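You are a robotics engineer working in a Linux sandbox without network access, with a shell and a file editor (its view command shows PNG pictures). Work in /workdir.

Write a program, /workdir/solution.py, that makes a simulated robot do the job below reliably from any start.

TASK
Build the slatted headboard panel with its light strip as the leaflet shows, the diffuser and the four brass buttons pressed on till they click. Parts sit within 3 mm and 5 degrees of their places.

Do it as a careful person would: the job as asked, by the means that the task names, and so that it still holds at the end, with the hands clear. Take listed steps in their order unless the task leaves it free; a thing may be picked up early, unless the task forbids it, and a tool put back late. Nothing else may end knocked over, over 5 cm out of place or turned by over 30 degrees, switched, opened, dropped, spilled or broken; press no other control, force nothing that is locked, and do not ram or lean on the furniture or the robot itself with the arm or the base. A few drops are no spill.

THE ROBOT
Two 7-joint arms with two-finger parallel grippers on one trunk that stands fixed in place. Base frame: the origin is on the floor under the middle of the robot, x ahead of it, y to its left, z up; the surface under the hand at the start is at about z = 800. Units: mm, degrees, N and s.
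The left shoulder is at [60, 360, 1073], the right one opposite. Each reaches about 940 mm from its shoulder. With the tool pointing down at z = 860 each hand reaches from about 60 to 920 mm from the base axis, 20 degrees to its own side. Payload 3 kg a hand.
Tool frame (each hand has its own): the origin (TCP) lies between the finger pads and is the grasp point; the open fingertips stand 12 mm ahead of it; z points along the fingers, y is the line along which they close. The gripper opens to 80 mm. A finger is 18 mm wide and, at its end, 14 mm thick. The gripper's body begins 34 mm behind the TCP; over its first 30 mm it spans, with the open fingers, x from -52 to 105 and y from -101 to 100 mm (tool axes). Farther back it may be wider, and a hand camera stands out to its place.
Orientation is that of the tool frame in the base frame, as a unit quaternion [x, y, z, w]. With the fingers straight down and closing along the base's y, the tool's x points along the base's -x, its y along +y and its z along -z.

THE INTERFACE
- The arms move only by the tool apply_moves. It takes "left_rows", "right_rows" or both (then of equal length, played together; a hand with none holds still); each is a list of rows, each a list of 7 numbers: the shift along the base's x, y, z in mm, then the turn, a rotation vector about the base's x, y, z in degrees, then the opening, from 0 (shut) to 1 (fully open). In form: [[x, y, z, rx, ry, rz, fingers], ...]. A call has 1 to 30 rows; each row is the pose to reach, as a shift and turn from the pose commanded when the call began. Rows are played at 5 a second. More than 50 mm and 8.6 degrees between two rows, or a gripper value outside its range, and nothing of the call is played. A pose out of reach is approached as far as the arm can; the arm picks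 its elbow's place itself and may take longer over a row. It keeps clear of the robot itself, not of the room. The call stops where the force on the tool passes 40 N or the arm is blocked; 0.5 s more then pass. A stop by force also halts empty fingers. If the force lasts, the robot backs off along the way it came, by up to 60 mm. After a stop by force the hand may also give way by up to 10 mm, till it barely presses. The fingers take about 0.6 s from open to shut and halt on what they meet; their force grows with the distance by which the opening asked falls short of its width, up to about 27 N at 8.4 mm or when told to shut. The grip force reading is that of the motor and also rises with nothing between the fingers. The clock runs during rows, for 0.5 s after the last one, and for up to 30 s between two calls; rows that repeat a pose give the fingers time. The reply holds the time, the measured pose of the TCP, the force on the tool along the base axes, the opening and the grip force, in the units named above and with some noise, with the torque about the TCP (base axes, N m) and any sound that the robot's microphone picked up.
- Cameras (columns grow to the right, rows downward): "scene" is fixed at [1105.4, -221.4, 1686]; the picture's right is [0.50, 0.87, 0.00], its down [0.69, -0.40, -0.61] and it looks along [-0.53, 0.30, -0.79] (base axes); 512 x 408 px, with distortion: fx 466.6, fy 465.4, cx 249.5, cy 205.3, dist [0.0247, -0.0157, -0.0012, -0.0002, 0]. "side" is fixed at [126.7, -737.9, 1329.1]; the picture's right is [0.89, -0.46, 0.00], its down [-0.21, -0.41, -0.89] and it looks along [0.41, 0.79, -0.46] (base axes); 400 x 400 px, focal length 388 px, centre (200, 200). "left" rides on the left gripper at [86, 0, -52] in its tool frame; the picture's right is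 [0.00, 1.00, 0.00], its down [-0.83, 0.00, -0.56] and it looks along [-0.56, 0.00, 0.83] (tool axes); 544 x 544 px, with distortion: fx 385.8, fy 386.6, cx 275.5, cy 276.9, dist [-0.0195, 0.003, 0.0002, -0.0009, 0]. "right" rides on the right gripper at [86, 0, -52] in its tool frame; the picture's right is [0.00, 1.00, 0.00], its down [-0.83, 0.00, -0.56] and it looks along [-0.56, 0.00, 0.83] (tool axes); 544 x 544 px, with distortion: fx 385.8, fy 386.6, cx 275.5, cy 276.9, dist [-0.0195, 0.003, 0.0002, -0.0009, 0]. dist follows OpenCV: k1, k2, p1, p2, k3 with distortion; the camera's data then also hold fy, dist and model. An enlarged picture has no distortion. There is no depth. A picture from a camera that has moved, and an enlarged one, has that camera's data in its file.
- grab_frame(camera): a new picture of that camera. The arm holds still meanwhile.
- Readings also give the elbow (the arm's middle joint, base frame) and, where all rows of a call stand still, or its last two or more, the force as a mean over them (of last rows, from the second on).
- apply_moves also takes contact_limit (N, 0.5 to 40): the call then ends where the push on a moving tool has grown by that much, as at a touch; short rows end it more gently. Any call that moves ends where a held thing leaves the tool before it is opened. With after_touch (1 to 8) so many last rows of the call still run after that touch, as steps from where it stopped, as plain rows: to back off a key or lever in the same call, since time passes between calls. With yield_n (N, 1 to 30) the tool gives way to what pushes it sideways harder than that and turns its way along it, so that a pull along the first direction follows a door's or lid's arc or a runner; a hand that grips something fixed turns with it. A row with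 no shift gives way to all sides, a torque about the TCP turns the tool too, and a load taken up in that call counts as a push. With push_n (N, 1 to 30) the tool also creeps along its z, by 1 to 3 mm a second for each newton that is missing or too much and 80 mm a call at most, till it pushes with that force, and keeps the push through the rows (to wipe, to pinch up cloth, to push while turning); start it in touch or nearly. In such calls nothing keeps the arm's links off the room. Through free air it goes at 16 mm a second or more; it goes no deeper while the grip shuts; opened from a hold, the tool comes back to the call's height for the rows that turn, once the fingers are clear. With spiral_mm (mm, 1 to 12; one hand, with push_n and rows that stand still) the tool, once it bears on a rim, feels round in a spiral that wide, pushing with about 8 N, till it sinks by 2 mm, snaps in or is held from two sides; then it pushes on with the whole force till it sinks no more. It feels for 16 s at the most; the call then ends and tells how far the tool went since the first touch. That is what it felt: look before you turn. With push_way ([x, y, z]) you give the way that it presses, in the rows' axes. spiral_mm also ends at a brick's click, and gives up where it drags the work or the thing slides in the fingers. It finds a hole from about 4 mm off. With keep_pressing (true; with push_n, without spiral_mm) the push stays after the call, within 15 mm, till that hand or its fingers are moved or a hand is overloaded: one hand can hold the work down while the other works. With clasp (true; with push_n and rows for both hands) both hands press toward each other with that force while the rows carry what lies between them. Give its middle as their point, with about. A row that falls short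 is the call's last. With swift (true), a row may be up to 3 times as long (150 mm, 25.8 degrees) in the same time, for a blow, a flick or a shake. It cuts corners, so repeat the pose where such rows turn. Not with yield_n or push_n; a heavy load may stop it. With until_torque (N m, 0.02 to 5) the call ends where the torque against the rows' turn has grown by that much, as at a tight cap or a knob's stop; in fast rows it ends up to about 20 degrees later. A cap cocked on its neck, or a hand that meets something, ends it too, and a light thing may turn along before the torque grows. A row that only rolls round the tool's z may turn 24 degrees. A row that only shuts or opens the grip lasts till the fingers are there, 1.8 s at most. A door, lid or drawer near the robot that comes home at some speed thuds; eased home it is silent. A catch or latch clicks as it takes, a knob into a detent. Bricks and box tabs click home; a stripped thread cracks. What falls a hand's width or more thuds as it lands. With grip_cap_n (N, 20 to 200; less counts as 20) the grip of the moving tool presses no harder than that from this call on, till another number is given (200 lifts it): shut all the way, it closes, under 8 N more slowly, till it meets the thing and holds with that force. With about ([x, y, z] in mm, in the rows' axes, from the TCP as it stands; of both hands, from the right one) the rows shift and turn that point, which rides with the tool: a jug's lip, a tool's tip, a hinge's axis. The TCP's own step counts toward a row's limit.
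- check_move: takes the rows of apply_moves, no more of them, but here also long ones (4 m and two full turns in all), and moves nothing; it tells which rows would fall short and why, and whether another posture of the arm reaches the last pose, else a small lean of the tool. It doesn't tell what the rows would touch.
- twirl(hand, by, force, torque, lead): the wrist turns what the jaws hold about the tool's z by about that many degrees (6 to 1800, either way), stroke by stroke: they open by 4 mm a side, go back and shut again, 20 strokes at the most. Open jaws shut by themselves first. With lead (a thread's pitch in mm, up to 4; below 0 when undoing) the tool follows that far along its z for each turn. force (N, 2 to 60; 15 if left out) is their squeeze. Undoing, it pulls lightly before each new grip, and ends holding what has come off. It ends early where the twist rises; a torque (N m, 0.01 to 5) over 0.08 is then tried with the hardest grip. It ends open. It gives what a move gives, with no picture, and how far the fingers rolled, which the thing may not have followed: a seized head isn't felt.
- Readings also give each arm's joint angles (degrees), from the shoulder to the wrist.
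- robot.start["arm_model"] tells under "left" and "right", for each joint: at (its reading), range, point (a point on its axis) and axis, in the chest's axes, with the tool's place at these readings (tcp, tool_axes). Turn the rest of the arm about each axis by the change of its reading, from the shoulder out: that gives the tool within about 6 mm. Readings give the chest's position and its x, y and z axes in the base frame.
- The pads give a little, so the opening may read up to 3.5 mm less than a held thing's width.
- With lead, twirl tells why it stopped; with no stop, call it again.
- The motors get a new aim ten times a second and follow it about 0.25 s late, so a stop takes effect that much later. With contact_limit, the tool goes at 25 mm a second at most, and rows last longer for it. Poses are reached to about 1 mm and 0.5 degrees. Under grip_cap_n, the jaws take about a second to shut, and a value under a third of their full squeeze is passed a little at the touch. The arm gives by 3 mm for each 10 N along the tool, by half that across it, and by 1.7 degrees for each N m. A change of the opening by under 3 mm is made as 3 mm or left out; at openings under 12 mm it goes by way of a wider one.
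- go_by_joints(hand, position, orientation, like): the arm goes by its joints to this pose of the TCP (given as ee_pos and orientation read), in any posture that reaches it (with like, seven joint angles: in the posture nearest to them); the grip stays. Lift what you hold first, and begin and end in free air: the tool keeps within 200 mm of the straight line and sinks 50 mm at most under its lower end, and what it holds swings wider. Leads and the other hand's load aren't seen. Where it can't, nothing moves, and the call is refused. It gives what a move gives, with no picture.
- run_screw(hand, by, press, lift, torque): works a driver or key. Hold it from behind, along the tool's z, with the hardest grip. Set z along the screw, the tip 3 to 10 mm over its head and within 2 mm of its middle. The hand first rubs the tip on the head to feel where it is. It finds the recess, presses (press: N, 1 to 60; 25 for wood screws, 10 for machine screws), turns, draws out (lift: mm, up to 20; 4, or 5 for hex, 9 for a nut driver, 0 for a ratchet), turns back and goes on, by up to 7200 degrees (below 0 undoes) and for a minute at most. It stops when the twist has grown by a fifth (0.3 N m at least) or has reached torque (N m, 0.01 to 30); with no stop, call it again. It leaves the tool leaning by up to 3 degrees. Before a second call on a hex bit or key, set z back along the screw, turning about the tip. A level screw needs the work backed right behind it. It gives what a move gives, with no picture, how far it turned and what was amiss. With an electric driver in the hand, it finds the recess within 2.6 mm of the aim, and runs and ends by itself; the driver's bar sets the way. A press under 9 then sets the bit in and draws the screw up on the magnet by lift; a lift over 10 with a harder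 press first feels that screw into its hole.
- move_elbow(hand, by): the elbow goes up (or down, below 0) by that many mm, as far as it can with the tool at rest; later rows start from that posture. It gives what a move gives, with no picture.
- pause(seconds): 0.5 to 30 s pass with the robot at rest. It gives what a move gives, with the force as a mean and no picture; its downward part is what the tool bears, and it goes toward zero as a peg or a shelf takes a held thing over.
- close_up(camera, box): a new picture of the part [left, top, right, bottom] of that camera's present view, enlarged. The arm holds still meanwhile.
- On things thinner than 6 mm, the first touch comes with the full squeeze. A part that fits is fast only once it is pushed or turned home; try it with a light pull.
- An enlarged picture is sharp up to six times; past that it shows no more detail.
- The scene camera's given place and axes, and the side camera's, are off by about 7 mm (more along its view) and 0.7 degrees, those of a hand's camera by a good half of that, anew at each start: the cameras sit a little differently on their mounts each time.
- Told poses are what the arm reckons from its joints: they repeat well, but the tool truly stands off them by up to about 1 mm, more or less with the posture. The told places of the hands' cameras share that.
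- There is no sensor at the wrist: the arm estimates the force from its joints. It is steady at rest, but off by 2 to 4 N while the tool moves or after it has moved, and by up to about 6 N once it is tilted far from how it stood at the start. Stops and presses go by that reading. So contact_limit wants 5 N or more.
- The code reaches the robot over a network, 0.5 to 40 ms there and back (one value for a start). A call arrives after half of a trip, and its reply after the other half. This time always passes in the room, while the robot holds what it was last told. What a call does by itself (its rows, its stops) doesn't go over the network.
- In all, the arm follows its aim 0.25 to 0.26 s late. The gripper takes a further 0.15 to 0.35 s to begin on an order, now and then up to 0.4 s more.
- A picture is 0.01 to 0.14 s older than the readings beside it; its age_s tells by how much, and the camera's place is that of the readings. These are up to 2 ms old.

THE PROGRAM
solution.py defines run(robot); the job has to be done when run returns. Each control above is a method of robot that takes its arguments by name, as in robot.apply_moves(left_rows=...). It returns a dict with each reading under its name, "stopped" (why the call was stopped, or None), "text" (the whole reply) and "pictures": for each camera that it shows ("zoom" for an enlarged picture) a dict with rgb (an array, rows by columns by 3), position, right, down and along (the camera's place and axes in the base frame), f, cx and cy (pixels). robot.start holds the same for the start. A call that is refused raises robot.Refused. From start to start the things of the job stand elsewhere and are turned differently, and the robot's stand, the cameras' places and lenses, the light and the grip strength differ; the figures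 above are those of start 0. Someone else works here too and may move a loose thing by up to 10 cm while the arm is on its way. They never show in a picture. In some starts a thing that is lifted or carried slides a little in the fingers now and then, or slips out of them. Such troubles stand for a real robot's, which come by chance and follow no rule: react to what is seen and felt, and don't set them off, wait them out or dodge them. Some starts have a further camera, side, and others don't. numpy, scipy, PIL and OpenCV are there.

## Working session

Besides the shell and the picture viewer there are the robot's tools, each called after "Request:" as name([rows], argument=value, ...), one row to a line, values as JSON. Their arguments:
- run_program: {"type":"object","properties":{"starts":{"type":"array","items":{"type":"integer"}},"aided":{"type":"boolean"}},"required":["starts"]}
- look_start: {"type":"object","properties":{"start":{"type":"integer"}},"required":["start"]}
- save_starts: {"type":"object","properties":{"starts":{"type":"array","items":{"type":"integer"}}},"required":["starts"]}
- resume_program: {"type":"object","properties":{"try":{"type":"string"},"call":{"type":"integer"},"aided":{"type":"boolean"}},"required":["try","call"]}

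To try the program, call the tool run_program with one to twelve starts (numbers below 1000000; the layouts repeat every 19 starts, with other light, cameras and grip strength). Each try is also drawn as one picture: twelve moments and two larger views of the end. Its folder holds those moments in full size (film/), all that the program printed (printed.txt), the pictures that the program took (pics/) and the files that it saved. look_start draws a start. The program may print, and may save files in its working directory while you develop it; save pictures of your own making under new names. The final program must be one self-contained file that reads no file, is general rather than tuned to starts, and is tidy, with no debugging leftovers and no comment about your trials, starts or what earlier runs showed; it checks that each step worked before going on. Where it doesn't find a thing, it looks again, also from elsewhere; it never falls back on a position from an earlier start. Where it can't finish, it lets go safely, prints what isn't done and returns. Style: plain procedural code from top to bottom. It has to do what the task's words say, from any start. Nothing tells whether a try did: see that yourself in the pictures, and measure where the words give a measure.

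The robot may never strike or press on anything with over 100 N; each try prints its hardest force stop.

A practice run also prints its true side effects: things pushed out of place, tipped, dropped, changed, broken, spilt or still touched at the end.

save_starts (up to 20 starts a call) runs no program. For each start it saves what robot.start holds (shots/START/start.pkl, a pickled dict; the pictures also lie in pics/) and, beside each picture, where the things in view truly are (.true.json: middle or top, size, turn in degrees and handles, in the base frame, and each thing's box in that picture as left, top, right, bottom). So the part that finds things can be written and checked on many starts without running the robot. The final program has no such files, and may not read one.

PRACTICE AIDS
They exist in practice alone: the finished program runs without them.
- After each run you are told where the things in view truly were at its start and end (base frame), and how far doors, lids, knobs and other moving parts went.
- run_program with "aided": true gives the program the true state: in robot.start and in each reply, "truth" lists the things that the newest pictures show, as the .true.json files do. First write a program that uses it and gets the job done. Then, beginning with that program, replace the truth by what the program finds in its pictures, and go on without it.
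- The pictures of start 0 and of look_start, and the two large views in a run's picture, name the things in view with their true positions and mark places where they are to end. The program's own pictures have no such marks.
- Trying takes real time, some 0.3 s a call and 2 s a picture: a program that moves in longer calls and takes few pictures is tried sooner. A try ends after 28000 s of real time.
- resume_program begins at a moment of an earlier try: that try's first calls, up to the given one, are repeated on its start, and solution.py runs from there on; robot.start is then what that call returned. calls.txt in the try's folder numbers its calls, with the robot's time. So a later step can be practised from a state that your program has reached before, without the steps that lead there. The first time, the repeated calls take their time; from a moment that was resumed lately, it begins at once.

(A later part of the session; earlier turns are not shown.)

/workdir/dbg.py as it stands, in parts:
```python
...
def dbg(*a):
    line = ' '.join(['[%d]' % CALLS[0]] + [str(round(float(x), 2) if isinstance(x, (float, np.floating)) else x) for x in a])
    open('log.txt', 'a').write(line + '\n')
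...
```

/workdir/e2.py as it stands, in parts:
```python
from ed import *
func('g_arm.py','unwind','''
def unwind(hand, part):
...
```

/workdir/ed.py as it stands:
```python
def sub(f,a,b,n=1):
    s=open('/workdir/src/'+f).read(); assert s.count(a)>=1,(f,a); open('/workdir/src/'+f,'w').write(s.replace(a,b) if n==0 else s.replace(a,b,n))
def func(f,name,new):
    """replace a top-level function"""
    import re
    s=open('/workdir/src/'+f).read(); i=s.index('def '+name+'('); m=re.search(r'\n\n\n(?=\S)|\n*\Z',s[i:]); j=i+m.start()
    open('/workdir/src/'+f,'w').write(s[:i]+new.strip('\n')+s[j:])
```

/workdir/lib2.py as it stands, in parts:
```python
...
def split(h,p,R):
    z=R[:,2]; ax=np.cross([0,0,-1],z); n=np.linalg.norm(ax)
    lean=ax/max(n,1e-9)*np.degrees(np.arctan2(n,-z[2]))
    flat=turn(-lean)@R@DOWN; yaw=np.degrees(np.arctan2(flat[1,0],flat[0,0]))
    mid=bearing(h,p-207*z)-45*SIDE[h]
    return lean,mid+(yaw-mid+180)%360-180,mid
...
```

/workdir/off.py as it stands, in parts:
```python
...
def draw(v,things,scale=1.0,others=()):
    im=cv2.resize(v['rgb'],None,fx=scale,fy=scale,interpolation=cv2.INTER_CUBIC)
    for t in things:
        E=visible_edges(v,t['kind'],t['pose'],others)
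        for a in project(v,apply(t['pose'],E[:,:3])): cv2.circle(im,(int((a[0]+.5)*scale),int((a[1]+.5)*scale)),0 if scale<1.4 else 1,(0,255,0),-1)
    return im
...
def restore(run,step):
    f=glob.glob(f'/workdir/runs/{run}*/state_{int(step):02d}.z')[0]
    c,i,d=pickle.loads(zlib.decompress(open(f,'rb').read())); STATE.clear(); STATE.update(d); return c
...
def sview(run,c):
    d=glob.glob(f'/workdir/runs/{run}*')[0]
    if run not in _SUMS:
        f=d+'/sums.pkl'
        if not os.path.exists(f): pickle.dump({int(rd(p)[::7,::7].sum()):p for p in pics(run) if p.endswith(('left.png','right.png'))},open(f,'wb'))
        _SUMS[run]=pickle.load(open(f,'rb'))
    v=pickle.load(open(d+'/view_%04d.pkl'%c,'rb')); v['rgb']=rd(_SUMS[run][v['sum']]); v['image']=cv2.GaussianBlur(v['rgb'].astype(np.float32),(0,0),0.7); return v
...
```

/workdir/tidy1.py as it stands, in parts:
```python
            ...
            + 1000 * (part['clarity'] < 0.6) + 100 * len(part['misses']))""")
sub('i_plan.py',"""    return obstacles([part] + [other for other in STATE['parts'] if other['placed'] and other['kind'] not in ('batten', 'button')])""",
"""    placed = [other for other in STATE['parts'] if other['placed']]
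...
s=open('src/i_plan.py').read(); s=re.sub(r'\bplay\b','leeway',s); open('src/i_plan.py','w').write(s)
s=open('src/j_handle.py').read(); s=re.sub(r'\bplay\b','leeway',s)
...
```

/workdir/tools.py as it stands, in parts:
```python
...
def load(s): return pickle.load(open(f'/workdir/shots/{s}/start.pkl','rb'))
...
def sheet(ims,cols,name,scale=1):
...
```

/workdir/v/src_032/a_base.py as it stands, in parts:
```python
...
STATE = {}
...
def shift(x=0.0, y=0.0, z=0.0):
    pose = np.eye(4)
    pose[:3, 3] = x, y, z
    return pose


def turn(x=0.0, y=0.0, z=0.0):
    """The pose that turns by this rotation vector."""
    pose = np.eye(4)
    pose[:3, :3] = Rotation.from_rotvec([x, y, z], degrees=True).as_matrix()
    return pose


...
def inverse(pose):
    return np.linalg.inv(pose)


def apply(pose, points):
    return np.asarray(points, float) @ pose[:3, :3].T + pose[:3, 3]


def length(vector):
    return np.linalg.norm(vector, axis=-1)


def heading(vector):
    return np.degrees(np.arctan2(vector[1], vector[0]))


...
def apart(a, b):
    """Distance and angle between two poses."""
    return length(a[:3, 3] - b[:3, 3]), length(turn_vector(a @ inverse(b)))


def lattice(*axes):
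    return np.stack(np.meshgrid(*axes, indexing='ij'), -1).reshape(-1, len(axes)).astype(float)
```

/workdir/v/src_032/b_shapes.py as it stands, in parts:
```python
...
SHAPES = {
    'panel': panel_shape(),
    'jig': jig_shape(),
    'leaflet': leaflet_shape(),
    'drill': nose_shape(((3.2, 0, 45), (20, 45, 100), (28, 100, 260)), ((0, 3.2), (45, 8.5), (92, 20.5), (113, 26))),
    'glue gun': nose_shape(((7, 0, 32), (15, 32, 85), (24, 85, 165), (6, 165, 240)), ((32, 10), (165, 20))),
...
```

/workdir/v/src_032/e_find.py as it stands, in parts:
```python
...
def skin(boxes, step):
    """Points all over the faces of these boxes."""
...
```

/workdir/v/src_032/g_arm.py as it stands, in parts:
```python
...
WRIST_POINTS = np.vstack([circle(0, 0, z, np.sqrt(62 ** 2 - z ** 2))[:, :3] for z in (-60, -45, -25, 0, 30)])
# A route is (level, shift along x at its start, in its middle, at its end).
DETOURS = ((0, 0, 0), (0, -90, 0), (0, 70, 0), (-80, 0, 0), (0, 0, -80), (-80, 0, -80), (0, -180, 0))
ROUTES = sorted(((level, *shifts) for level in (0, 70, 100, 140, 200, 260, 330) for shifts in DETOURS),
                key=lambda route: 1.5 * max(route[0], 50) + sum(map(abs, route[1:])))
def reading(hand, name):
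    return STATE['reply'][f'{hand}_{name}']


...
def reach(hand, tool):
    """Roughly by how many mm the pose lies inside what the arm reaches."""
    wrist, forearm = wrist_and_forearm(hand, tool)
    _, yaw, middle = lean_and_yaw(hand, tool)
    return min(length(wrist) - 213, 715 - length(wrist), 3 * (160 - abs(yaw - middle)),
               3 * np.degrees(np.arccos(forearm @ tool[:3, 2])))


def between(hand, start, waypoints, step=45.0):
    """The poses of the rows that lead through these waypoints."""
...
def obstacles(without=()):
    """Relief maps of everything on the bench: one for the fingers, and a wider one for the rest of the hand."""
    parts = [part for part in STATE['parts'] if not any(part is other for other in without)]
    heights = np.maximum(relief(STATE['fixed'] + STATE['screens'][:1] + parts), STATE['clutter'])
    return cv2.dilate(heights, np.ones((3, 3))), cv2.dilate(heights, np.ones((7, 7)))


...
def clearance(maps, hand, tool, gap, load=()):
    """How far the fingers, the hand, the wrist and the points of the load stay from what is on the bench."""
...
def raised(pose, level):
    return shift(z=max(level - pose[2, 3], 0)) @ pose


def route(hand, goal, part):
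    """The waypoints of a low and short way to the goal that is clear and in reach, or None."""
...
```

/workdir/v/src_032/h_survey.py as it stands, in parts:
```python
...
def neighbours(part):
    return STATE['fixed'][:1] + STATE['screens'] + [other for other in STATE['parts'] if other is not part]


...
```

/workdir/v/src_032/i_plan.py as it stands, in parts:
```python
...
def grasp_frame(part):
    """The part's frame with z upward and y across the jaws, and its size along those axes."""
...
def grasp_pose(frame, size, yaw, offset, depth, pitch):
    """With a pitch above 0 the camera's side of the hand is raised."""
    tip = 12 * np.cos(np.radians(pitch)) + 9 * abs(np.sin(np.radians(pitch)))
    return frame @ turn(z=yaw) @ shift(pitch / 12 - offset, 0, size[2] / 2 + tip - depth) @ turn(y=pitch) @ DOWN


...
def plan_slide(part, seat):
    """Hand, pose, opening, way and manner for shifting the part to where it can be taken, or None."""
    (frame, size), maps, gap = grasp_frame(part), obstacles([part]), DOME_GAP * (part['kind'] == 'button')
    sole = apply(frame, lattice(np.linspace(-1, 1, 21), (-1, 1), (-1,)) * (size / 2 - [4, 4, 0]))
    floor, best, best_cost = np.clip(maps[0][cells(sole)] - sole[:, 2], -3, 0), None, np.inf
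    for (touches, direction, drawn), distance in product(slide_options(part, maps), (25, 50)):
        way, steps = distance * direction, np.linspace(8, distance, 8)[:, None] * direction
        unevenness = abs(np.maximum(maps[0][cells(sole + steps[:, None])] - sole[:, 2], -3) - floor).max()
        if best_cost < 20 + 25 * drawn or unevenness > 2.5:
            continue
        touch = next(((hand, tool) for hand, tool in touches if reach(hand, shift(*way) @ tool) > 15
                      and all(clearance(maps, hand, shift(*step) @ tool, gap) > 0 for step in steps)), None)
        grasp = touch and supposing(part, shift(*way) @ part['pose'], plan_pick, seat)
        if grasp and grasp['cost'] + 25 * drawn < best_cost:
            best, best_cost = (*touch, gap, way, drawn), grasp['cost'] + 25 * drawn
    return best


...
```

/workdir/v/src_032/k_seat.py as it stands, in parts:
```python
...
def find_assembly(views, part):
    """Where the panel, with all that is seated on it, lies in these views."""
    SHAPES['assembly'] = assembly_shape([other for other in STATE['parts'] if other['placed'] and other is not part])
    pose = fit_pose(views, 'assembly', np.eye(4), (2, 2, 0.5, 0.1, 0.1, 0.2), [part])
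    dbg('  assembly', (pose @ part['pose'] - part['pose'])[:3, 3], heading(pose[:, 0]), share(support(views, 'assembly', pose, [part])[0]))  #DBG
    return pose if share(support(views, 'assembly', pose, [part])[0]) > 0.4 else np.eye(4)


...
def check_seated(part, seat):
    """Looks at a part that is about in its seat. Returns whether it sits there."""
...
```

```bash
cd /workdir; export OMP_NUM_THREADS=1; cat > t42.py <<'E'
from off import *
run='032_start150'
restore(run,10)
h=pickle.load(open(f'runs/{run}/hover_0358.pkl','rb')); part=h['part']; STATE['parts']=h['parts']
part=[p for p in STATE['parts'] if p['kind']=='walnut slat' and not p['placed']][0]
v=sview(run,343); start=v['tool']; STATE['aim']['left']=start; STATE['opening']['left']=0; STATE['reply']['left_finger_gap']=19.4
print('leaflet',STATE['screens'][0]['pose'][:3,3],heading(STATE['screens'][0]['pose'][:,0]))
maps=obstacles([part]); load=[apply(part['hold'],skin(SHAPES[part['kind']]['boxes'],8))]
print('start',clearance(maps,'left',start,19.4,load),clearance(maps,'left',start,19.4))
for yaw in (0,180):
    goal=shift(0,72,18.7+37)@turn(z=yaw)@inverse(part['hold'])
    ways=route('left',goal,part)
    print(yaw,reach('left',goal),ways and [w[:3,3].round() for w in ways])
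    if ways: print([round(clearance(maps,'left',p,19.4,load)) for p in between('left',start,ways,20)])
E
python t42.py
```

```text
leaflet [148.85 -14.17 -24.  ] -1.4833519795457604
start -141.94851161666082 8.408924017755865
0 115.35439111992565 [array([ 0., 72., 69.])]
[-127, -91, -63, -20, -60, -38, -17, -16, -14, -12, 1, 2, 4, 5, -6, -5, -4, 22]
180 113.89633176390637 [array([-0., 72., 69.])]
[-140, -111, -88, -66, -44, -21, 1, 13, -10, -9, -7, -6, 8, 22]
```

```bash
cd /workdir; export OMP_NUM_THREADS=1; cat > p7.py <<'E'
from ed import *
func('g_arm.py','route','''
def nearest_clear(maps, hand, tool, gap, load):
    """This pose if it is clear; else one close above or beside it that is, or one high above it."""
    ways = np.array([(0, 0, 1)] + [turn(z=yaw)[:3, 0] for yaw in range(0, 360, 45)])
    for way in np.vstack([np.zeros(3), 12 * ways, 25 * ways, 50 * ways, lattice([0], [0], (100, 200, 300))]):
        if clearance(maps, hand, shift(*way) @ tool, gap, load) > 3:
            if length(way): dbg('WAY OUT', hand, tool[:3, 3].round(), way.round(), clearance(maps, hand, tool, gap, load))  #DBG
            return shift(*way) @ tool
    return tool


def route(hand, goal, part):
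    """The waypoints of a low and short way to the goal that is clear and in reach, or None."""
    start, maps, gap = STATE['aim'][hand], obstacles([part]), max(STATE['opening'][hand], reading(hand, 'finger_gap'))
    load = [apply(part['hold'], skin(SHAPES[part['kind']]['boxes'], 8))] if part else []
    first, last = (nearest_clear(maps, hand, pose, gap, load) for pose in (start, goal))
    wanted = np.clip(min(clearance(maps, hand, pose, gap, load) for pose in (first, last)) - 1, 2, 18)
    best, best_fault = None, 10 * max(wanted, 3)
    for level, back_out, detour, come_in in ROUTES:
        if 0 < level < min(first[2, 3], last[2, 3]):
            continue
        leave, arrive = shift(x=back_out) @ first, shift(x=come_in) @ last
        a, b = raised(leave, level), raised(arrive, level)
        straight = between(hand, a, [b], 20)
        ways = [leave, a] + [shift(x=detour) @ straight[len(straight) // 2]] * (detour != 0) + [b, arrive, last]
        poses = between(hand, first, ways, 20)
        fault = shortfall = max(0, *(3 - reach(hand, pose) for pose in poses))
        for pose in poses:
            if fault < best_fault:
                fault = max(fault, shortfall + 10 * (wanted - clearance(maps, hand, pose, gap, load)))
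        if fault < best_fault:
            best, best_fault = [start, first, *ways, goal], fault
        if fault == 0:
            break
    if best_fault: dbg('POOR ROUTE', hand, best_fault, start[:3, 3].round(), goal[:3, 3].round())  #DBG
    return best and ([way for before, way in zip(best, best[1:]) if max(apart(before, way)) > 1e-3] or [goal])
''')
sub('i_plan.py',"np.linspace(8, distance, 8)[:, None] * direction","np.linspace(8, 1.15 * distance, 8)[:, None] * direction")
E
python p7.py; python t42.py; grep -c "POOR ROUTE" runs/032*/log.txt runs/028*/log.txt | grep -v ":0"; python steps.py 032_start145 10 30
```

```text
leaflet [148.85 -14.17 -24.  ] -1.4833519795457604
start -141.94851161666082 8.408924017755865
WAY OUT left [205. 253.  48.] [  0.   0. 200.] -141.94851161666082
0 115.35439111992565 [array([205., 253., 248.]), array([  0.,  72., 100.]), array([ 0., 72., 69.])]
[-122, -102, -82, -62, -42, -22, -2, 18, 38, 52, 56, 60, 64, 69, 70, 69, 75, 82, 89, 94, 98, 90, 82, 74, 53, 45, 37, 53, 38, 22]
WAY OUT left [205. 253.  48.] [  0.   0. 200.] -141.94851161666082
180 113.89633176390637 [array([205., 253., 248.]), array([-0., 72., 69.])]
[-122, -102, -82, -62, -42, -22, -2, 18, 38, 52, 48, 51, 59, 63, 65, 68, 74, 84, 95, 96, 61, 50, 40, 29, 31, 21, 22]
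runs/032_start153/log.txt:1
runs/028_start144/log.txt:2
[315] ==== step 10 walnut slat cpu 188
[321] inspect walnut slat [-158.4 275.4 2.3] yaw 90.0 tilt 0.6 clarity 0.92
[324] pick walnut slat right cost 8.09 leeway 16 hold [-8. 0. 13.5] pitch 0.0 fix [ 0.16 -0.64 -0.29] 0.23 support 0.78 75
[332] hold change [ 0.01 0.06 -0.14] [0.29 0.1 0.01] merit 0.85 1.2
[336] lowered [0. 0.09 0.13] [-0.5, -3.0, 3.1] False
[342] seated walnut slat [ 0.48 1.05 -1.69] [ 2.53 -1.24 -0.4 ] 0.76 4.5
[346] press 12 -0.17 [-1.8, -0.1, 1.2]
[352] seated walnut slat [ 0.49 1.11 -1.45] [ 3.17 -0.94 -0.37] 0.73 4.13
[356] inspect walnut slat [ 0.2 73. 19.1] yaw 0.2 tilt 1.1 clarity 0.72
[356] MAKE ROOM walnut slat None None [-28. -0.07 0. ]
[361] SLIDE [-28. -0.07 0. ] False touch 0.13 [-0.9, -0.2, 0.5]
[362] slid [-11.47 -0.02 1.53] [1.6, -0.5, 0.3]
[368] inspect walnut slat [-2.2 73.7 18.3] yaw -180.0 tilt 2.0 clarity 0.76
[368] MAKE ROOM walnut slat None None [-28. -0.01 -0. ]
[372] SLIDE [-28. -0.01 -0. ] False touch 0.27 [-0.8, 0.9, 0.8]
[373] slid [-9.25 0.36 0.57] [-0.1, 0.0, 0.3]
[378] inspect walnut slat [-2.2 74. 19. ] yaw 179.7 tilt 1.6 clarity 0.75
[378] MAKE ROOM walnut slat None None [-28. 0.14 0. ]
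[382] SLIDE [-28. 0.14 0. ] False touch -0.07 [0.6, 0.3, 1.3]
[383] slid [-9.57 0.14 0.93] [2.3, 0.0, 0.3]
[389] inspect walnut slat [-2.5 74. 19.1] yaw 179.9 tilt 1.8 clarity 0.76
[389] MAKE ROOM walnut slat None None [-28. 0.07 0. ]
[393] SLIDE [-28. 0.07 0. ] False touch -0.3 [0.0, 0.4, 1.5]
[394] slid [-9.33 0.66 0.6 ] [0.4, 0.0, 1.2]
[400] inspect walnut slat [-2.6 74.1 19.4] yaw 179.8 tilt 1.9 clarity 0.74
[400] MAKE ROOM walnut slat None None [-28. 0.09 0. ]
[404] SLIDE [-28. 0.09 0. ] False touch -0.28 [-0.9, -0.1, 0.4]
[405] slid [-9.2 -0.1 0.53] [1.3, 0.5, -0.3]
[410] inspect walnut slat [-2.8 73.6 18.8] yaw 180.0 tilt 1.3 clarity 0.77
[410] MAKE ROOM walnut slat None None [-28. 0.01 -0. ]
70
```

```bash
cd /workdir; export OMP_NUM_THREADS=1; cat >> t42.py <<'E'
for d in (12,25,50,75,100):
    print(d,[round(clearance(maps,'left',shift(*d*turn(z=y)[:3,0])@start,19.4,load)) for y in range(0,360,45)],[round(clearance(maps,'left',shift(*d*turn(z=y)[:3,0])@start,19.4)) for y in range(0,360,45)])
print([s['pose'][:3,3] for s in STATE['screens']])
E
python t42.py | tail -6
```

```text
12 [-163, -149, -1, -121, -128, -142, -162, -176] [8, 2, -1, 2, 8, -7, -27, -42]
25 [-293, -5, -8, -5, -107, -128, -162, -190] [-293, -5, -8, -5, 8, -7, -55, -69]
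50 [-315, -315, -10, -7, -66, -100, -162, -315] [-315, -315, -10, -7, 16, 1, -61, -315]
75 [-379, -315, -17, -7, -24, -72, -162, -315] [-316, -315, -17, -7, 25, 34, -78, -315]
100 [-379, -379, -24, -8, 25, -38, -162, -379] [-363, -316, -24, -8, 25, 35, -111, -316]
[array([148.85, -14.17, -24.  ]), array([186.54, 380.28, 183.72]), array([ 108.83, -555.  ,  101.71])]
```

```bash
cd /workdir; export OMP_NUM_THREADS=1; cat > p7.py <<'E'
from ed import *
import re
s=open('/workdir/src/g_arm.py').read(); i=s.index('def nearest_clear('); j=s.index('def route(')
open('/workdir/src/g_arm.py','w').write(s[:i]+s[j:])
func('g_arm.py','route','''
def way_out(room, tool):
    """This pose and, where it is hemmed in, short steps from it into the open. room gives a pose's clearance."""
    poses = [tool]
    while room(poses[-1]) < 3:
        best = max((shift(*step) @ poses[-1] for step in SHORT_STEPS), key=room)
        if room(best) < room(poses[-1]) + 0.5:
            break
        poses.append(best)
    if len(poses) > 1 or room(tool) < 3: dbg('WAY OUT', tool[:3, 3].round(), room(tool), (poses[-1] - tool)[:3, 3].round(), room(poses[-1]))  #DBG
    return poses


def route(hand, goal, part):
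    """The waypoints of a low and short way to the goal that is clear and in reach, or None."""
    maps, gap = obstacles([part]), max(STATE['opening'][hand], reading(hand, 'finger_gap'))
    load = [apply(part['hold'], skin(SHAPES[part['kind']]['boxes'], 8))] if part else []

    def room(pose):
        return clearance(maps, hand, pose, gap, load)

    (*lead_out, start), (*lead_in, end) = way_out(room, STATE['aim'][hand]), way_out(room, goal)
    wanted = min(18, room(start) - 1, room(end) - 1)
    best, best_fault = None, 10 * max(wanted, 3)
    for level, back_out, detour, come_in in ROUTES:
        if 0 < level < min(start[2, 3], end[2, 3]):
            continue
        leave, arrive = shift(x=back_out) @ start, shift(x=come_in) @ end
        a, b = raised(leave, level), raised(arrive, level)
        straight = between(hand, a, [b], 20)
        ways = [leave, a] + [shift(x=detour) @ straight[len(straight) // 2]] * (detour != 0) + [b, arrive, end]
        poses = between(hand, start, ways, 20)
        fault = shortfall = max(0, *(3 - reach(hand, pose) for pose in poses))
        for pose in poses:
            if fault < best_fault:
                near_end = min(length((pose - each)[:2, 3]) for each in (start, end)) < 50
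                fault = max(fault, shortfall + 10 * ((wanted if near_end else max(wanted, 3)) - room(pose)))
        if fault < best_fault:
            best, best_fault = [*lead_out, start, *ways, *lead_in[::-1]], fault
        if fault == 0:
            break
    if best_fault: dbg('POOR ROUTE', hand, best_fault, start[:3, 3].round(), goal[:3, 3].round())  #DBG
    return best and ([way for last, way in zip(best, best[1:]) if max(apart(last, way)) > 1e-3] or [goal])
''')
sub('g_arm.py',"# A route is (level","SHORT_STEPS = [(0, 0, 12)] + [12 * turn(z=yaw)[:3, 0] for yaw in range(0, 360, 45)]\n# A route is (level")
E
python p7.py; python t42.py | head -12
```

```text
leaflet [148.85 -14.17 -24.  ] -1.4833519795457604
start -141.94851161666082 8.408924017755865
WAY OUT [205. 253.  48.] -141.94851161666082 [ 0. 12.  0.] -0.9508720865576841
POOR ROUTE left 30 [205. 265.  48.] [ 0. 72. 69.]
0 115.35439111992565 None
WAY OUT [205. 253.  48.] -141.94851161666082 [ 0. 12.  0.] -0.9508720865576841
POOR ROUTE left 30 [205. 265.  48.] [-0. 72. 69.]
180 113.89633176390637 None
12 [-163, -149, -1, -121, -128, -142, -162, -176] [8, 2, -1, 2, 8, -7, -27, -42]
25 [-293, -5, -8, -5, -107, -128, -162, -190] [-293, -5, -8, -5, 8, -7, -55, -69]
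50 [-315, -315, -10, -7, -66, -100, -162, -315] [-315, -315, -10, -7, 16, 1, -61, -315]
75 [-379, -315, -17, -7, -24, -72, -162, -315] [-316, -315, -17, -7, 25, 34, -78, -315]
```

```bash
cd /workdir; export OMP_NUM_THREADS=1; cat >> t42.py <<'E'
for dx,dy in ((0,12),(0,8),(-12,12),(-24,20),(-50,40)):
    print(dx,dy,[round(clearance(maps,'left',shift(dx,dy,z)@start,19.4,load)) for z in range(0,300,20)])
p0=dict(part); 
for pose in (shift(195.5,279.5,-10.2)@turn(z=135.2),shift(205.1,254.1,-10.2)@turn(z=135.2)):
    part['pose']=pose; fr,size=grasp_frame(part)
    for yaw in (0,180):
      for pitch in (0,24,-24):
        print(yaw,pitch,[round(min(clearance(maps,'left',t,36),clearance(maps,'left',shift(z=45)@t,60))) for t in [grasp_pose(fr,size,yaw,o,12,pitch) for o in range(-70,71,14)]])
E
python t42.py | tail -17
```

```text
0 12 [-1, -10, -10, -11, -11, -3, 4, 14, 28, 39, 47, 53, 64, 79, 97]
0 8 [-135, -115, -95, -75, -55, -35, -15, 5, 25, 43, 49, 56, 64, 81, 99]
-12 12 [-1, -10, -10, -11, -11, -3, 4, 17, 28, 39, 49, 59, 68, 79, 97]
-24 20 [-6, -10, -10, -10, -10, -11, -2, 15, 29, 37, 43, 58, 71, 81, 94]
-50 40 [-1, -12, -11, -12, -12, -13, -5, 10, 30, 41, 47, 56, 69, 81, 97]
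0 0 [-7, -7, -6, -6, -80, -125, -159, -194, -194, -341, -363]
0 24 [3, 2, -6, -12, -12, -7, -2, -83, -117, -152, -157]
0 -24 [-11, -13, -108, -145, -172, -209, -331, -361, -382, -399, -399]
180 0 [-363, -341, -100, 2, -3, -6, -6, -6, -6, -7, -7]
180 24 [-372, -372, -366, -356, -331, -175, -39, -7, -10, -13, -11]
180 -24 [-80, -14, 4, -2, -2, -7, -12, -12, -6, 2, 3]
0 0 [-5, -5, -83, -118, -152, -173, -194, -194, -341, -363, -363]
0 24 [0, -6, -10, -4, -41, -76, -103, -131, -152, -157, -357]
0 -24 [-101, -136, -165, -190, -212, -331, -361, -382, -399, -399, -399]
180 0 [-363, -363, -341, -121, -86, 7, 1, -4, -6, -5, -5]
180 24 [-372, -372, -372, -361, -356, -331, -175, -63, -27, 0, -7]
180 -24 [-357, -124, -95, -16, 9, 3, 1, -4, -10, -6, 0]
```

```bash
cd /workdir; export OMP_NUM_THREADS=1; cat > p7.py <<'E'
from ed import *
func('g_arm.py','way_out','''
def way_out(room, tool):
    """This pose and, where it is hemmed in, short steps from it into the open. room gives a pose's clearance."""
    poses = [tool]
    while room(poses[-1]) < 3 and len(poses) < 30:
        steps = [shift(*step) @ poses[-1] for step in SHORT_STEPS]
        poses.append(max((step for step in steps if min(apart(step, pose)[0] for pose in poses) > 11), key=room))
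    if len(poses) > 1: dbg('WAY OUT', tool[:3, 3].round(), [round(room(pose)) for pose in poses], (poses[-1] - tool)[:3, 3].round())  #DBG
    return poses
''')
E
python p7.py; python t42.py | head -12
```

```text
leaflet [148.85 -14.17 -24.  ] -1.4833519795457604
start -141.94851161666082 8.408924017755865
WAY OUT [205. 253.  48.] [-142, -1, -1, -1, -1, 2, 7] [-56.  20.   0.]
0 115.35439111992565 [array([205., 265.,  48.]), array([193., 265.,  48.]), array([181., 265.,  48.]), array([172., 274.,  48.]), array([160., 274.,  48.]), array([148., 274.,  48.]), array([ 68., 274.,  48.]), array([ 68., 274., 100.]), array([  0.,  72., 100.]), array([ 0., 72., 69.])]
[-1, -1, -1, -1, 2, 7, 11, 16, 23, 31, 31, 30, 30, 37, 42, 57, 72, 52, 52, 40, 40, 40, 40, 40, 40, 40, 41, 41, 29, 41, 53, 38, 22]
WAY OUT [205. 253.  48.] [-142, -1, -1, -1, -1, 2, 7] [-56.  20.   0.]
180 113.89633176390637 [array([205., 265.,  48.]), array([193., 265.,  48.]), array([181., 265.,  48.]), array([172., 274.,  48.]), array([160., 274.,  48.]), array([148., 274.,  48.]), array([ 68., 274.,  48.]), array([ 68., 274., 100.]), array([ -0.,  72., 100.]), array([-0., 72., 69.])]
[-1, -1, -1, -1, 2, 7, 11, 16, 23, 31, 31, 30, 30, 41, 53, 65, 73, 73, 53, 28, 28, 29, 41, 53, 38, 22]
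12 [-163, -149, -1, -121, -128, -142, -162, -176] [8, 2, -1, 2, 8, -7, -27, -42]
25 [-293, -5, -8, -5, -107, -128, -162, -190] [-293, -5, -8, -5, 8, -7, -55, -69]
50 [-315, -315, -10, -7, -66, -100, -162, -315] [-315, -315, -10, -7, 16, 1, -61, -315]
75 [-379, -315, -17, -7, -24, -72, -162, -315] [-316, -315, -17, -7, 25, 34, -78, -315]
```

```bash
cd /workdir; export OMP_NUM_THREADS=1; cat > p7.py <<'E'
from ed import *
sub('g_arm.py',"wanted = min(18, room(start) - 1, room(end) - 1)","wanted = np.clip(min(room(start), room(end)) - 1, 2, 18)")
sub('g_arm.py',"""                near_end = min(length((pose - each)[:2, 3]) for each in (start, end)) < 50
                fault = max(fault, shortfall + 10 * ((wanted if near_end else max(wanted, 3)) - room(pose)))
""","""                fault = max(fault, shortfall + 10 * (wanted - room(pose)))
""")
E
python p7.py; python t42.py | head -4; cat > t43.py <<'E'
from off import *
import sys
run,call=sys.argv[1],int(sys.argv[2])
restore(run,int(sys.argv[3]))
c=pickle.load(open(f'runs/{run}/check_{call:04d}.pkl','rb')); STATE['parts']=c['parts']; part=c['part']; seat=c['seat']
V=[sview(run,n) for n in c['views']]
look=lambda *a:V
looking_hand=lambda p:None
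print(check_seated(part,seat))
A=find_assembly(V,part)
ims=[draw(v,[{'kind':part['kind'],'pose':A@part['pose']}],1.5,neighbours(part)) for v in V]+[draw(v,[{'kind':part['kind'],'pose':A@seat}],1.5,neighbours(part)) for v in V]
sheet(ims,2,'v/a.png')
E
python t43.py 032_start145 342 10
```

```text
leaflet [148.85 -14.17 -24.  ] -1.4833519795457604
start -141.94851161666082 8.408924017755865
WAY OUT [205. 253.  48.] [-142, -1, -1, -1, -1, 2, 7] [-56.  20.   0.]
0 115.35439111992565 [array([205., 265.,  48.]), array([193., 265.,  48.]), array([181., 265.,  48.]), array([172., 274.,  48.]), array([160., 274.,  48.]), array([148., 274.,  48.]), array([ 68., 274.,  48.]), array([ 68., 274., 100.]), array([  0.,  72., 100.]), array([ 0., 72., 69.])]Traceback (most recent call last):
  File "/workdir/t43.py", line 9, in <module>
    print(check_seated(part,seat))
          ~~~~~~~~~~~~^^^^^^^^^^^
  File "/workdir/src/k_seat.py", line 110, in check_seated
    views = look(looking_hand(seat[:3, 3]), seat[:3, 3], [(distance, -40, 28), (distance, 40, 28)])
  File "/workdir/src/g_arm.py", line 280, in look
    if travel(hand, goals.pop(int(np.argmin([abs(lean_and_yaw(hand, goal)[1] - yaw) for goal in goals])))):
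       ~~~~~~^^^^^^^^^^^^^^^^^^^^^^^^^^^^^^^^^^^^^^^^^^^^^^^^^^^^^^^^^^^^^^^^^^^^^^^^^^^^^^^^^^^^^^^^^^^^^
  File "/workdir/src/g_arm.py", line 217, in travel
    unwind(hand, part)
    ~~~~~~^^^^^^^^^^^^
  File "/workdir/src/g_arm.py", line 200, in unwind
    if not ways or not move(hand, ways):
                       ~~~~^^^^^^^^^^^^
  File "/workdir/src/g_arm.py", line 99, in move
    play(hand, poses[first:first + 30], **options)
    ~~~~^^^^^^^^^^^^^^^^^^^^^^^^^^^^^^^^^^^^^^^^^^
  File "/workdir/src/g_arm.py", line 87, in play
    STATE['reply'] = STATE['robot'].apply_moves(**{f'{hand}_rows': np.array(rows).tolist()}, **options)
                     ~~~~~^^^^^^^^^
KeyError: 'robot'
```

View /workdir/v/a.png

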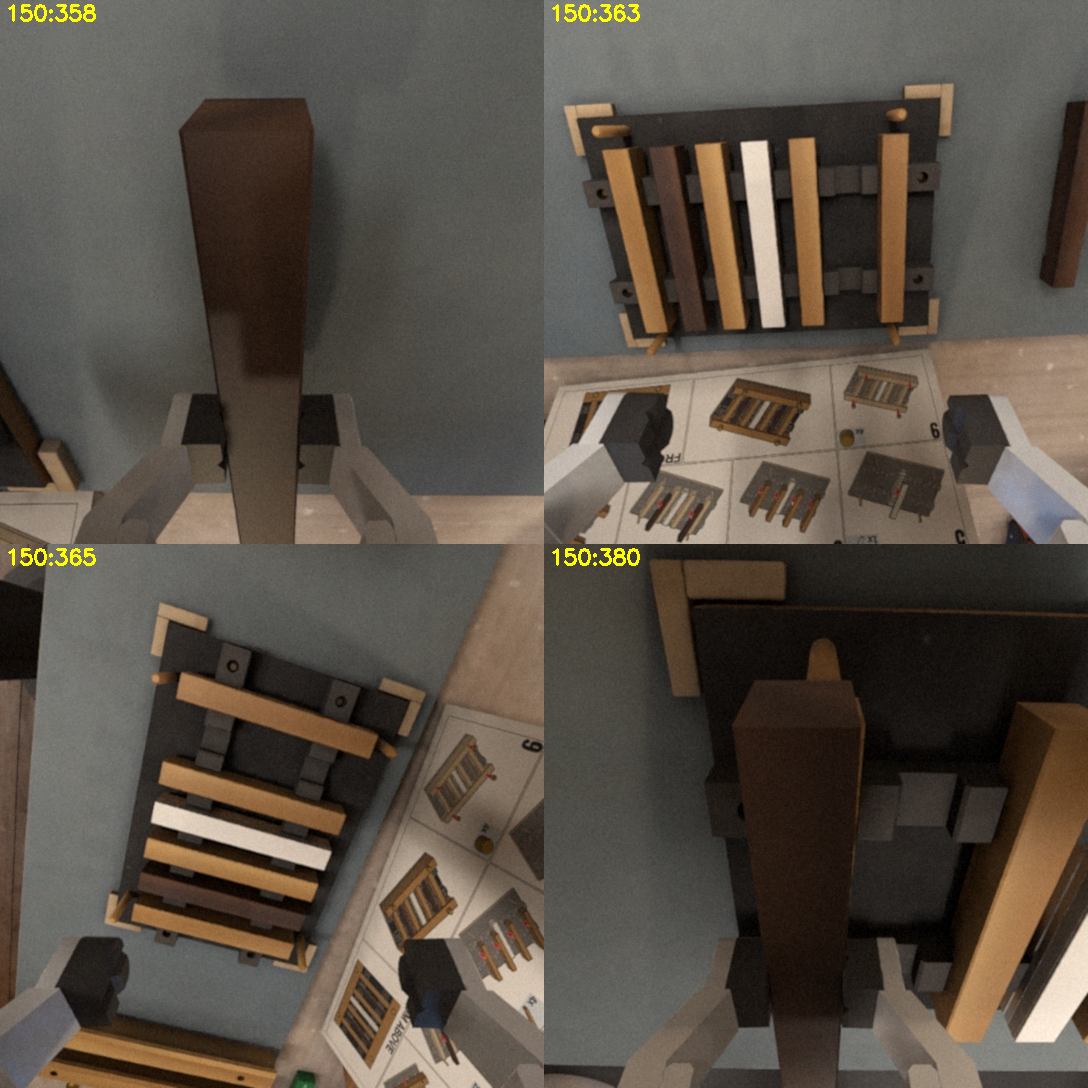

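```bash
cd /workdir; export OMP_NUM_THREADS=1; sed -i 's/^look=lambda/import off; off.look=lambda/; s/^looking_hand=/off.looking_hand=/' t43.py; python t43.py 032_start145 342 10
```

```text
  assembly [0.07 1.05 0.7 ] -0.06210947180433308 0.7898104814033295
  seated walnut slat [ 0.48  1.05 -1.69] [ 2.53 -1.24 -0.4 ] 0.7560504748237901 4.498869279856966
False
  assembly [0.06 1.05 0.67] -0.06241724708373708 0.7848583435387025
```

View /workdir/v/a.png

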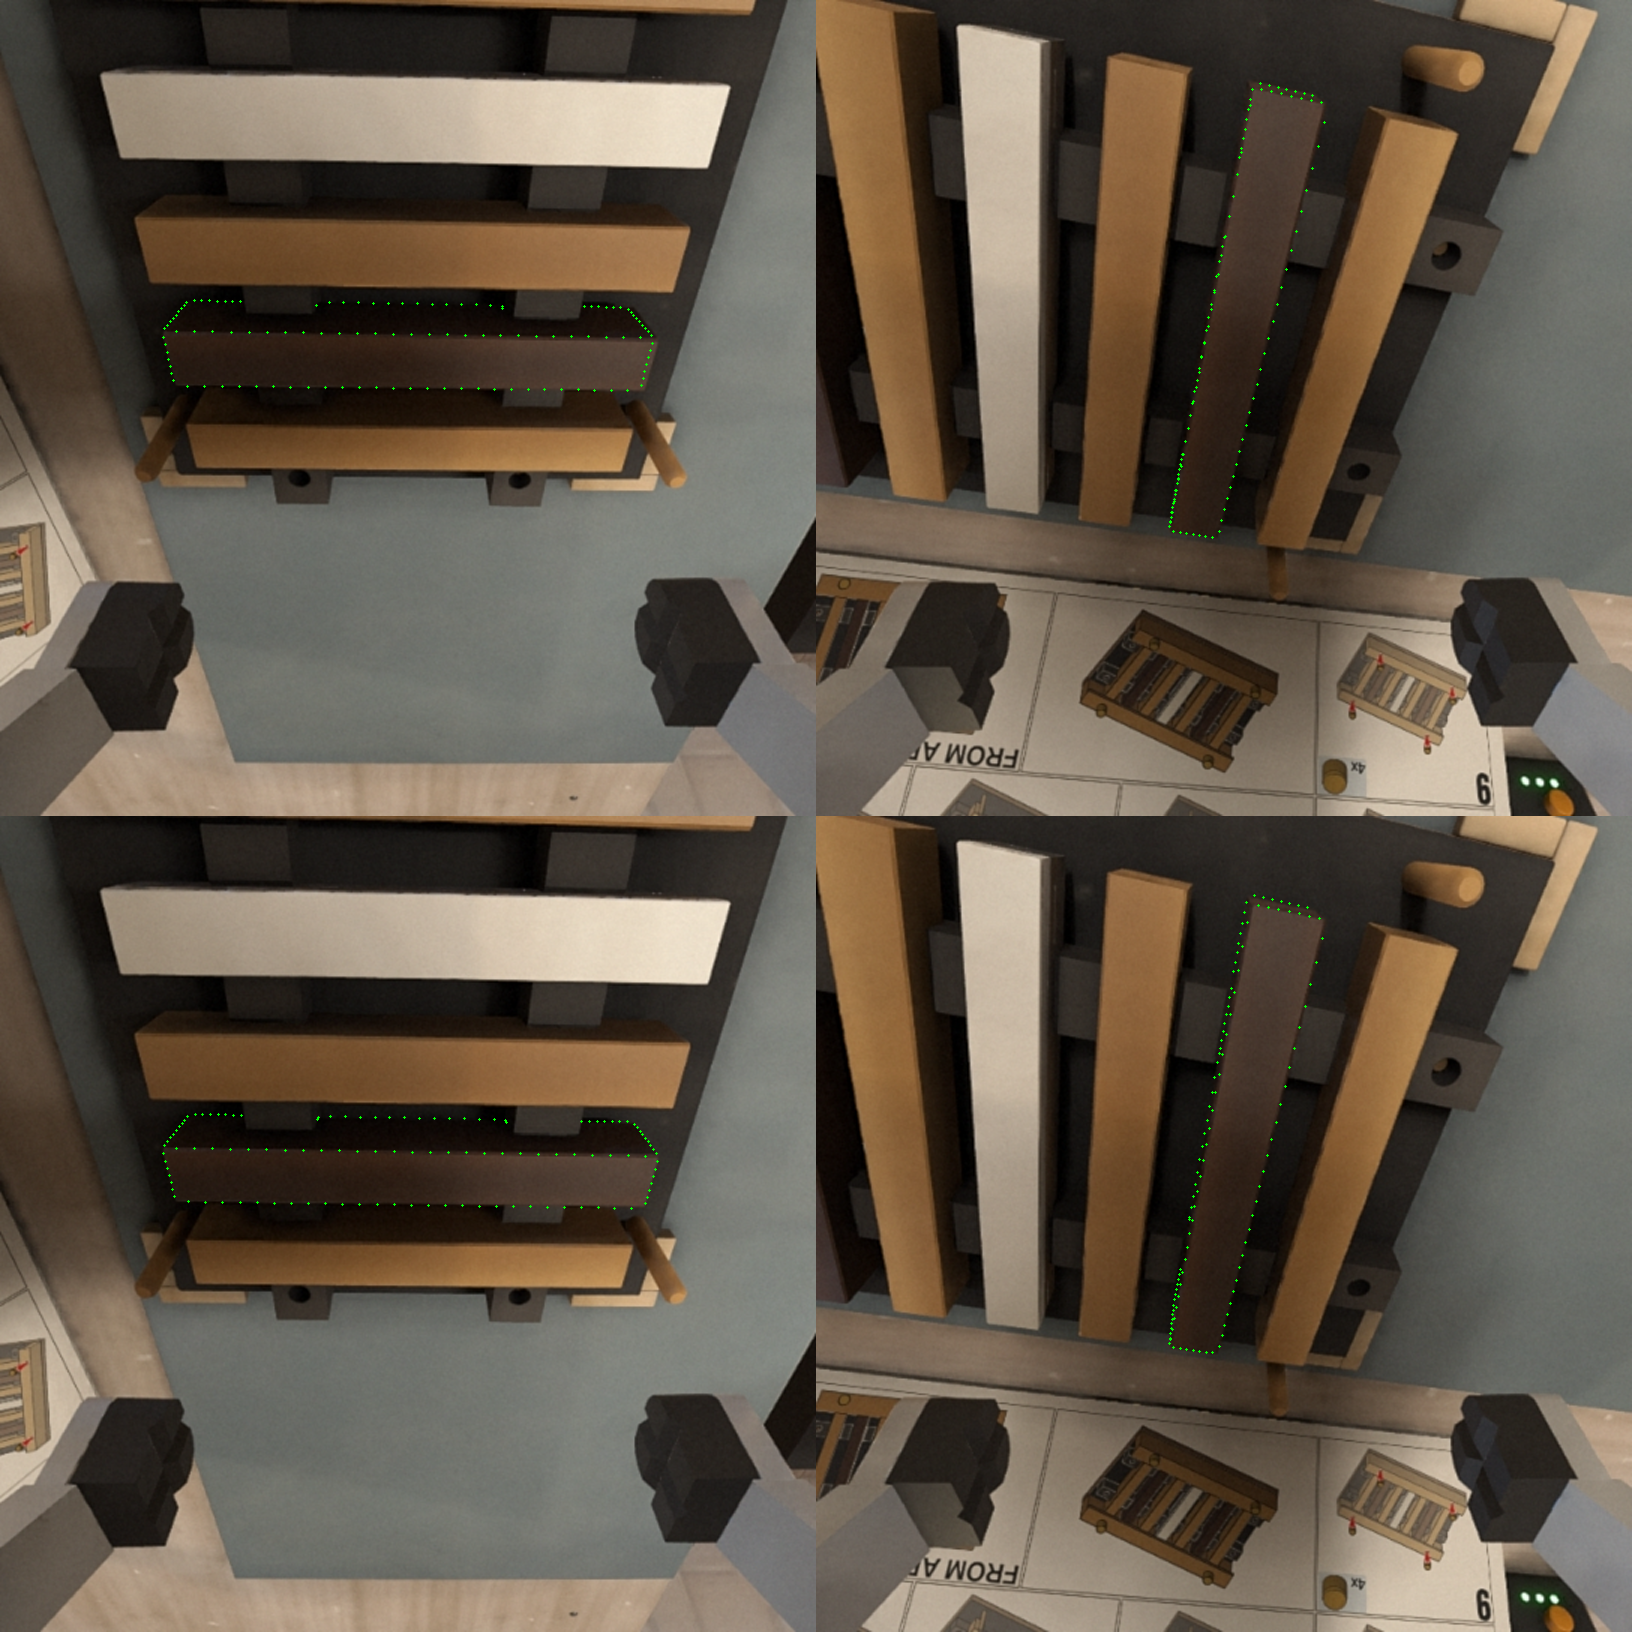

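```bash
cd /workdir; export OMP_NUM_THREADS=1; cat > t44.py <<'E'
from off import *
import re
R={}
for f in sorted(glob.glob('runs/0[123]*/log.txt')):
    for l in open(f):
        m=re.search(r'seated ([a-z ]+) \[(.*?)\] \[(.*?)\] ([\d.]+) ([\d.]+)',l)
        if not m: continue
        k=m[1]; t=np.array(m[2].split(),float); r=np.array(m[3].split(),float)
        if k=='button': continue
        seat=turn(z=90) if k in('batten','rail') else np.eye(4)
        pose=shift(*t)@turn(*r)@seat
        c=lattice(*[(-0.5,0.5)]*3)*SHAPES[k]['size']; miss=apply(pose,c)-apply(seat,c)
        if length(miss).max()>50: continue
        R.setdefault(k,[]).append((length(np.maximum(miss,[-99,-99,0])).max(),length(miss).max(),float(m[4]),f[5:17],l[:6]))
for k,v in R.items():
    a=np.array([x[:3] for x in v]); print(k,len(v),'clip pct',np.percentile(a[:,0],[50,90,99]),'old',np.percentile(a[:,1],[50,90,99]),'clar',np.percentile(a[:,2],[1,10,50]))
    print('   ',[(round(x[0],1),round(x[1],1),x[2],x[3],x[4]) for x in sorted(v)[::-1][:6]])
E
python t44.py | sed 's/np.float64//g'
```

```text
batten 121 clip pct [1.03 1.37 1.57] old [1.07 1.38 2.35] clar [0.68 0.73 0.78]
    [((2.0), (2.5), 0.76, '021_start126', '[77]  '), ((1.6), (1.6), 0.74, '028_start142', '[70]  '), ((1.5), (1.5), 0.74, '015_start59/', '[71]  '), ((1.5), (1.5), 0.73, '032_start150', '[89]  '), ((1.5), (1.5), 0.8, '032_start152', '[71]  '), ((1.5), (1.5), 0.74, '032_start140', '[100] ')]
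channel 58 clip pct [0.66 1.24 1.65] old [1.29 1.91 2.4 ] clar [0.76 0.8  0.87]
    [((1.7), (1.7), 0.8, '032_start152', '[120] '), ((1.6), (2.1), 0.8, '028_start136', '[121] '), ((1.6), (1.6), 0.83, '021_start123', '[251] '), ((1.6), (2.5), 0.82, '016_start70/', '[131] '), ((1.3), (1.3), 0.85, '028_start143', '[127] '), ((1.3), (1.7), 0.89, '019_start79/', '[118] ')]
strip 59 clip pct [0.88 1.32 4.87] old [1.08 1.56 4.87] clar [0.86 0.9  0.95]
    [((5.0), (5.0), 0.9, '021_start121', '[228] '), ((4.8), (4.8), 0.89, '021_start121', '[219] '), ((1.6), (1.6), 0.93, '028_start136', '[148] '), ((1.4), (1.7), 0.95, '028_start134', '[150] '), ((1.4), (1.4), 0.85, '032_start150', '[174] '), ((1.3), (1.3), 0.88, '021_start132', '[291] ')]
oak slat 226 clip pct [0.76 1.39 1.93] old [1.6  2.35 2.89] clar [0.82 0.85 0.91]
    [((2.0), (2.0), 0.93, '032_start150', '[224] '), ((1.9), (2.7), 0.9, '019_start92/', '[251] '), ((1.9), (1.9), 0.93, '032_start147', '[240] '), ((1.9), (2.7), 0.86, '032_start146', '[395] '), ((1.6), (2.1), 0.9, '019_start93/', '[216] '), ((1.6), (2.5), 0.94, '016_start75/', '[386] ')]
walnut slat 109 clip pct [0.69 1.29 2.51] old [1.27 1.95 4.01] clar [0.63 0.68 0.75]
    [((2.6), (2.6), 0.76, '016_start63/', '[296] '), ((2.5), (4.1), 0.73, '032_start145', '[352] '), ((2.4), (4.5), 0.76, '032_start145', '[342] '), ((2.4), (2.6), 0.79, '019_start85/', '[297] '), ((2.1), (2.1), 0.75, '032_start152', '[292] '), ((1.7), (1.7), 0.73, '028_start142', '[333] ')]
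rail 101 clip pct [1.3  1.95 2.71] old [1.37 1.96 2.71] clar [0.88 0.9  0.93]
    [((3.0), (3.0), 0.95, '016_start66/', '[388] '), ((2.7), (2.7), 0.91, '016_start66/', '[364] '), ((2.5), (2.5), 0.95, '016_start66/', '[397] '), ((2.5), (2.5), 0.95, '019_start83/', '[349] '), ((2.4), (2.4), 0.95, '019_start91/', '[373] '), ((2.4), (2.4), 0.89, '032_start147', '[397] ')]
```

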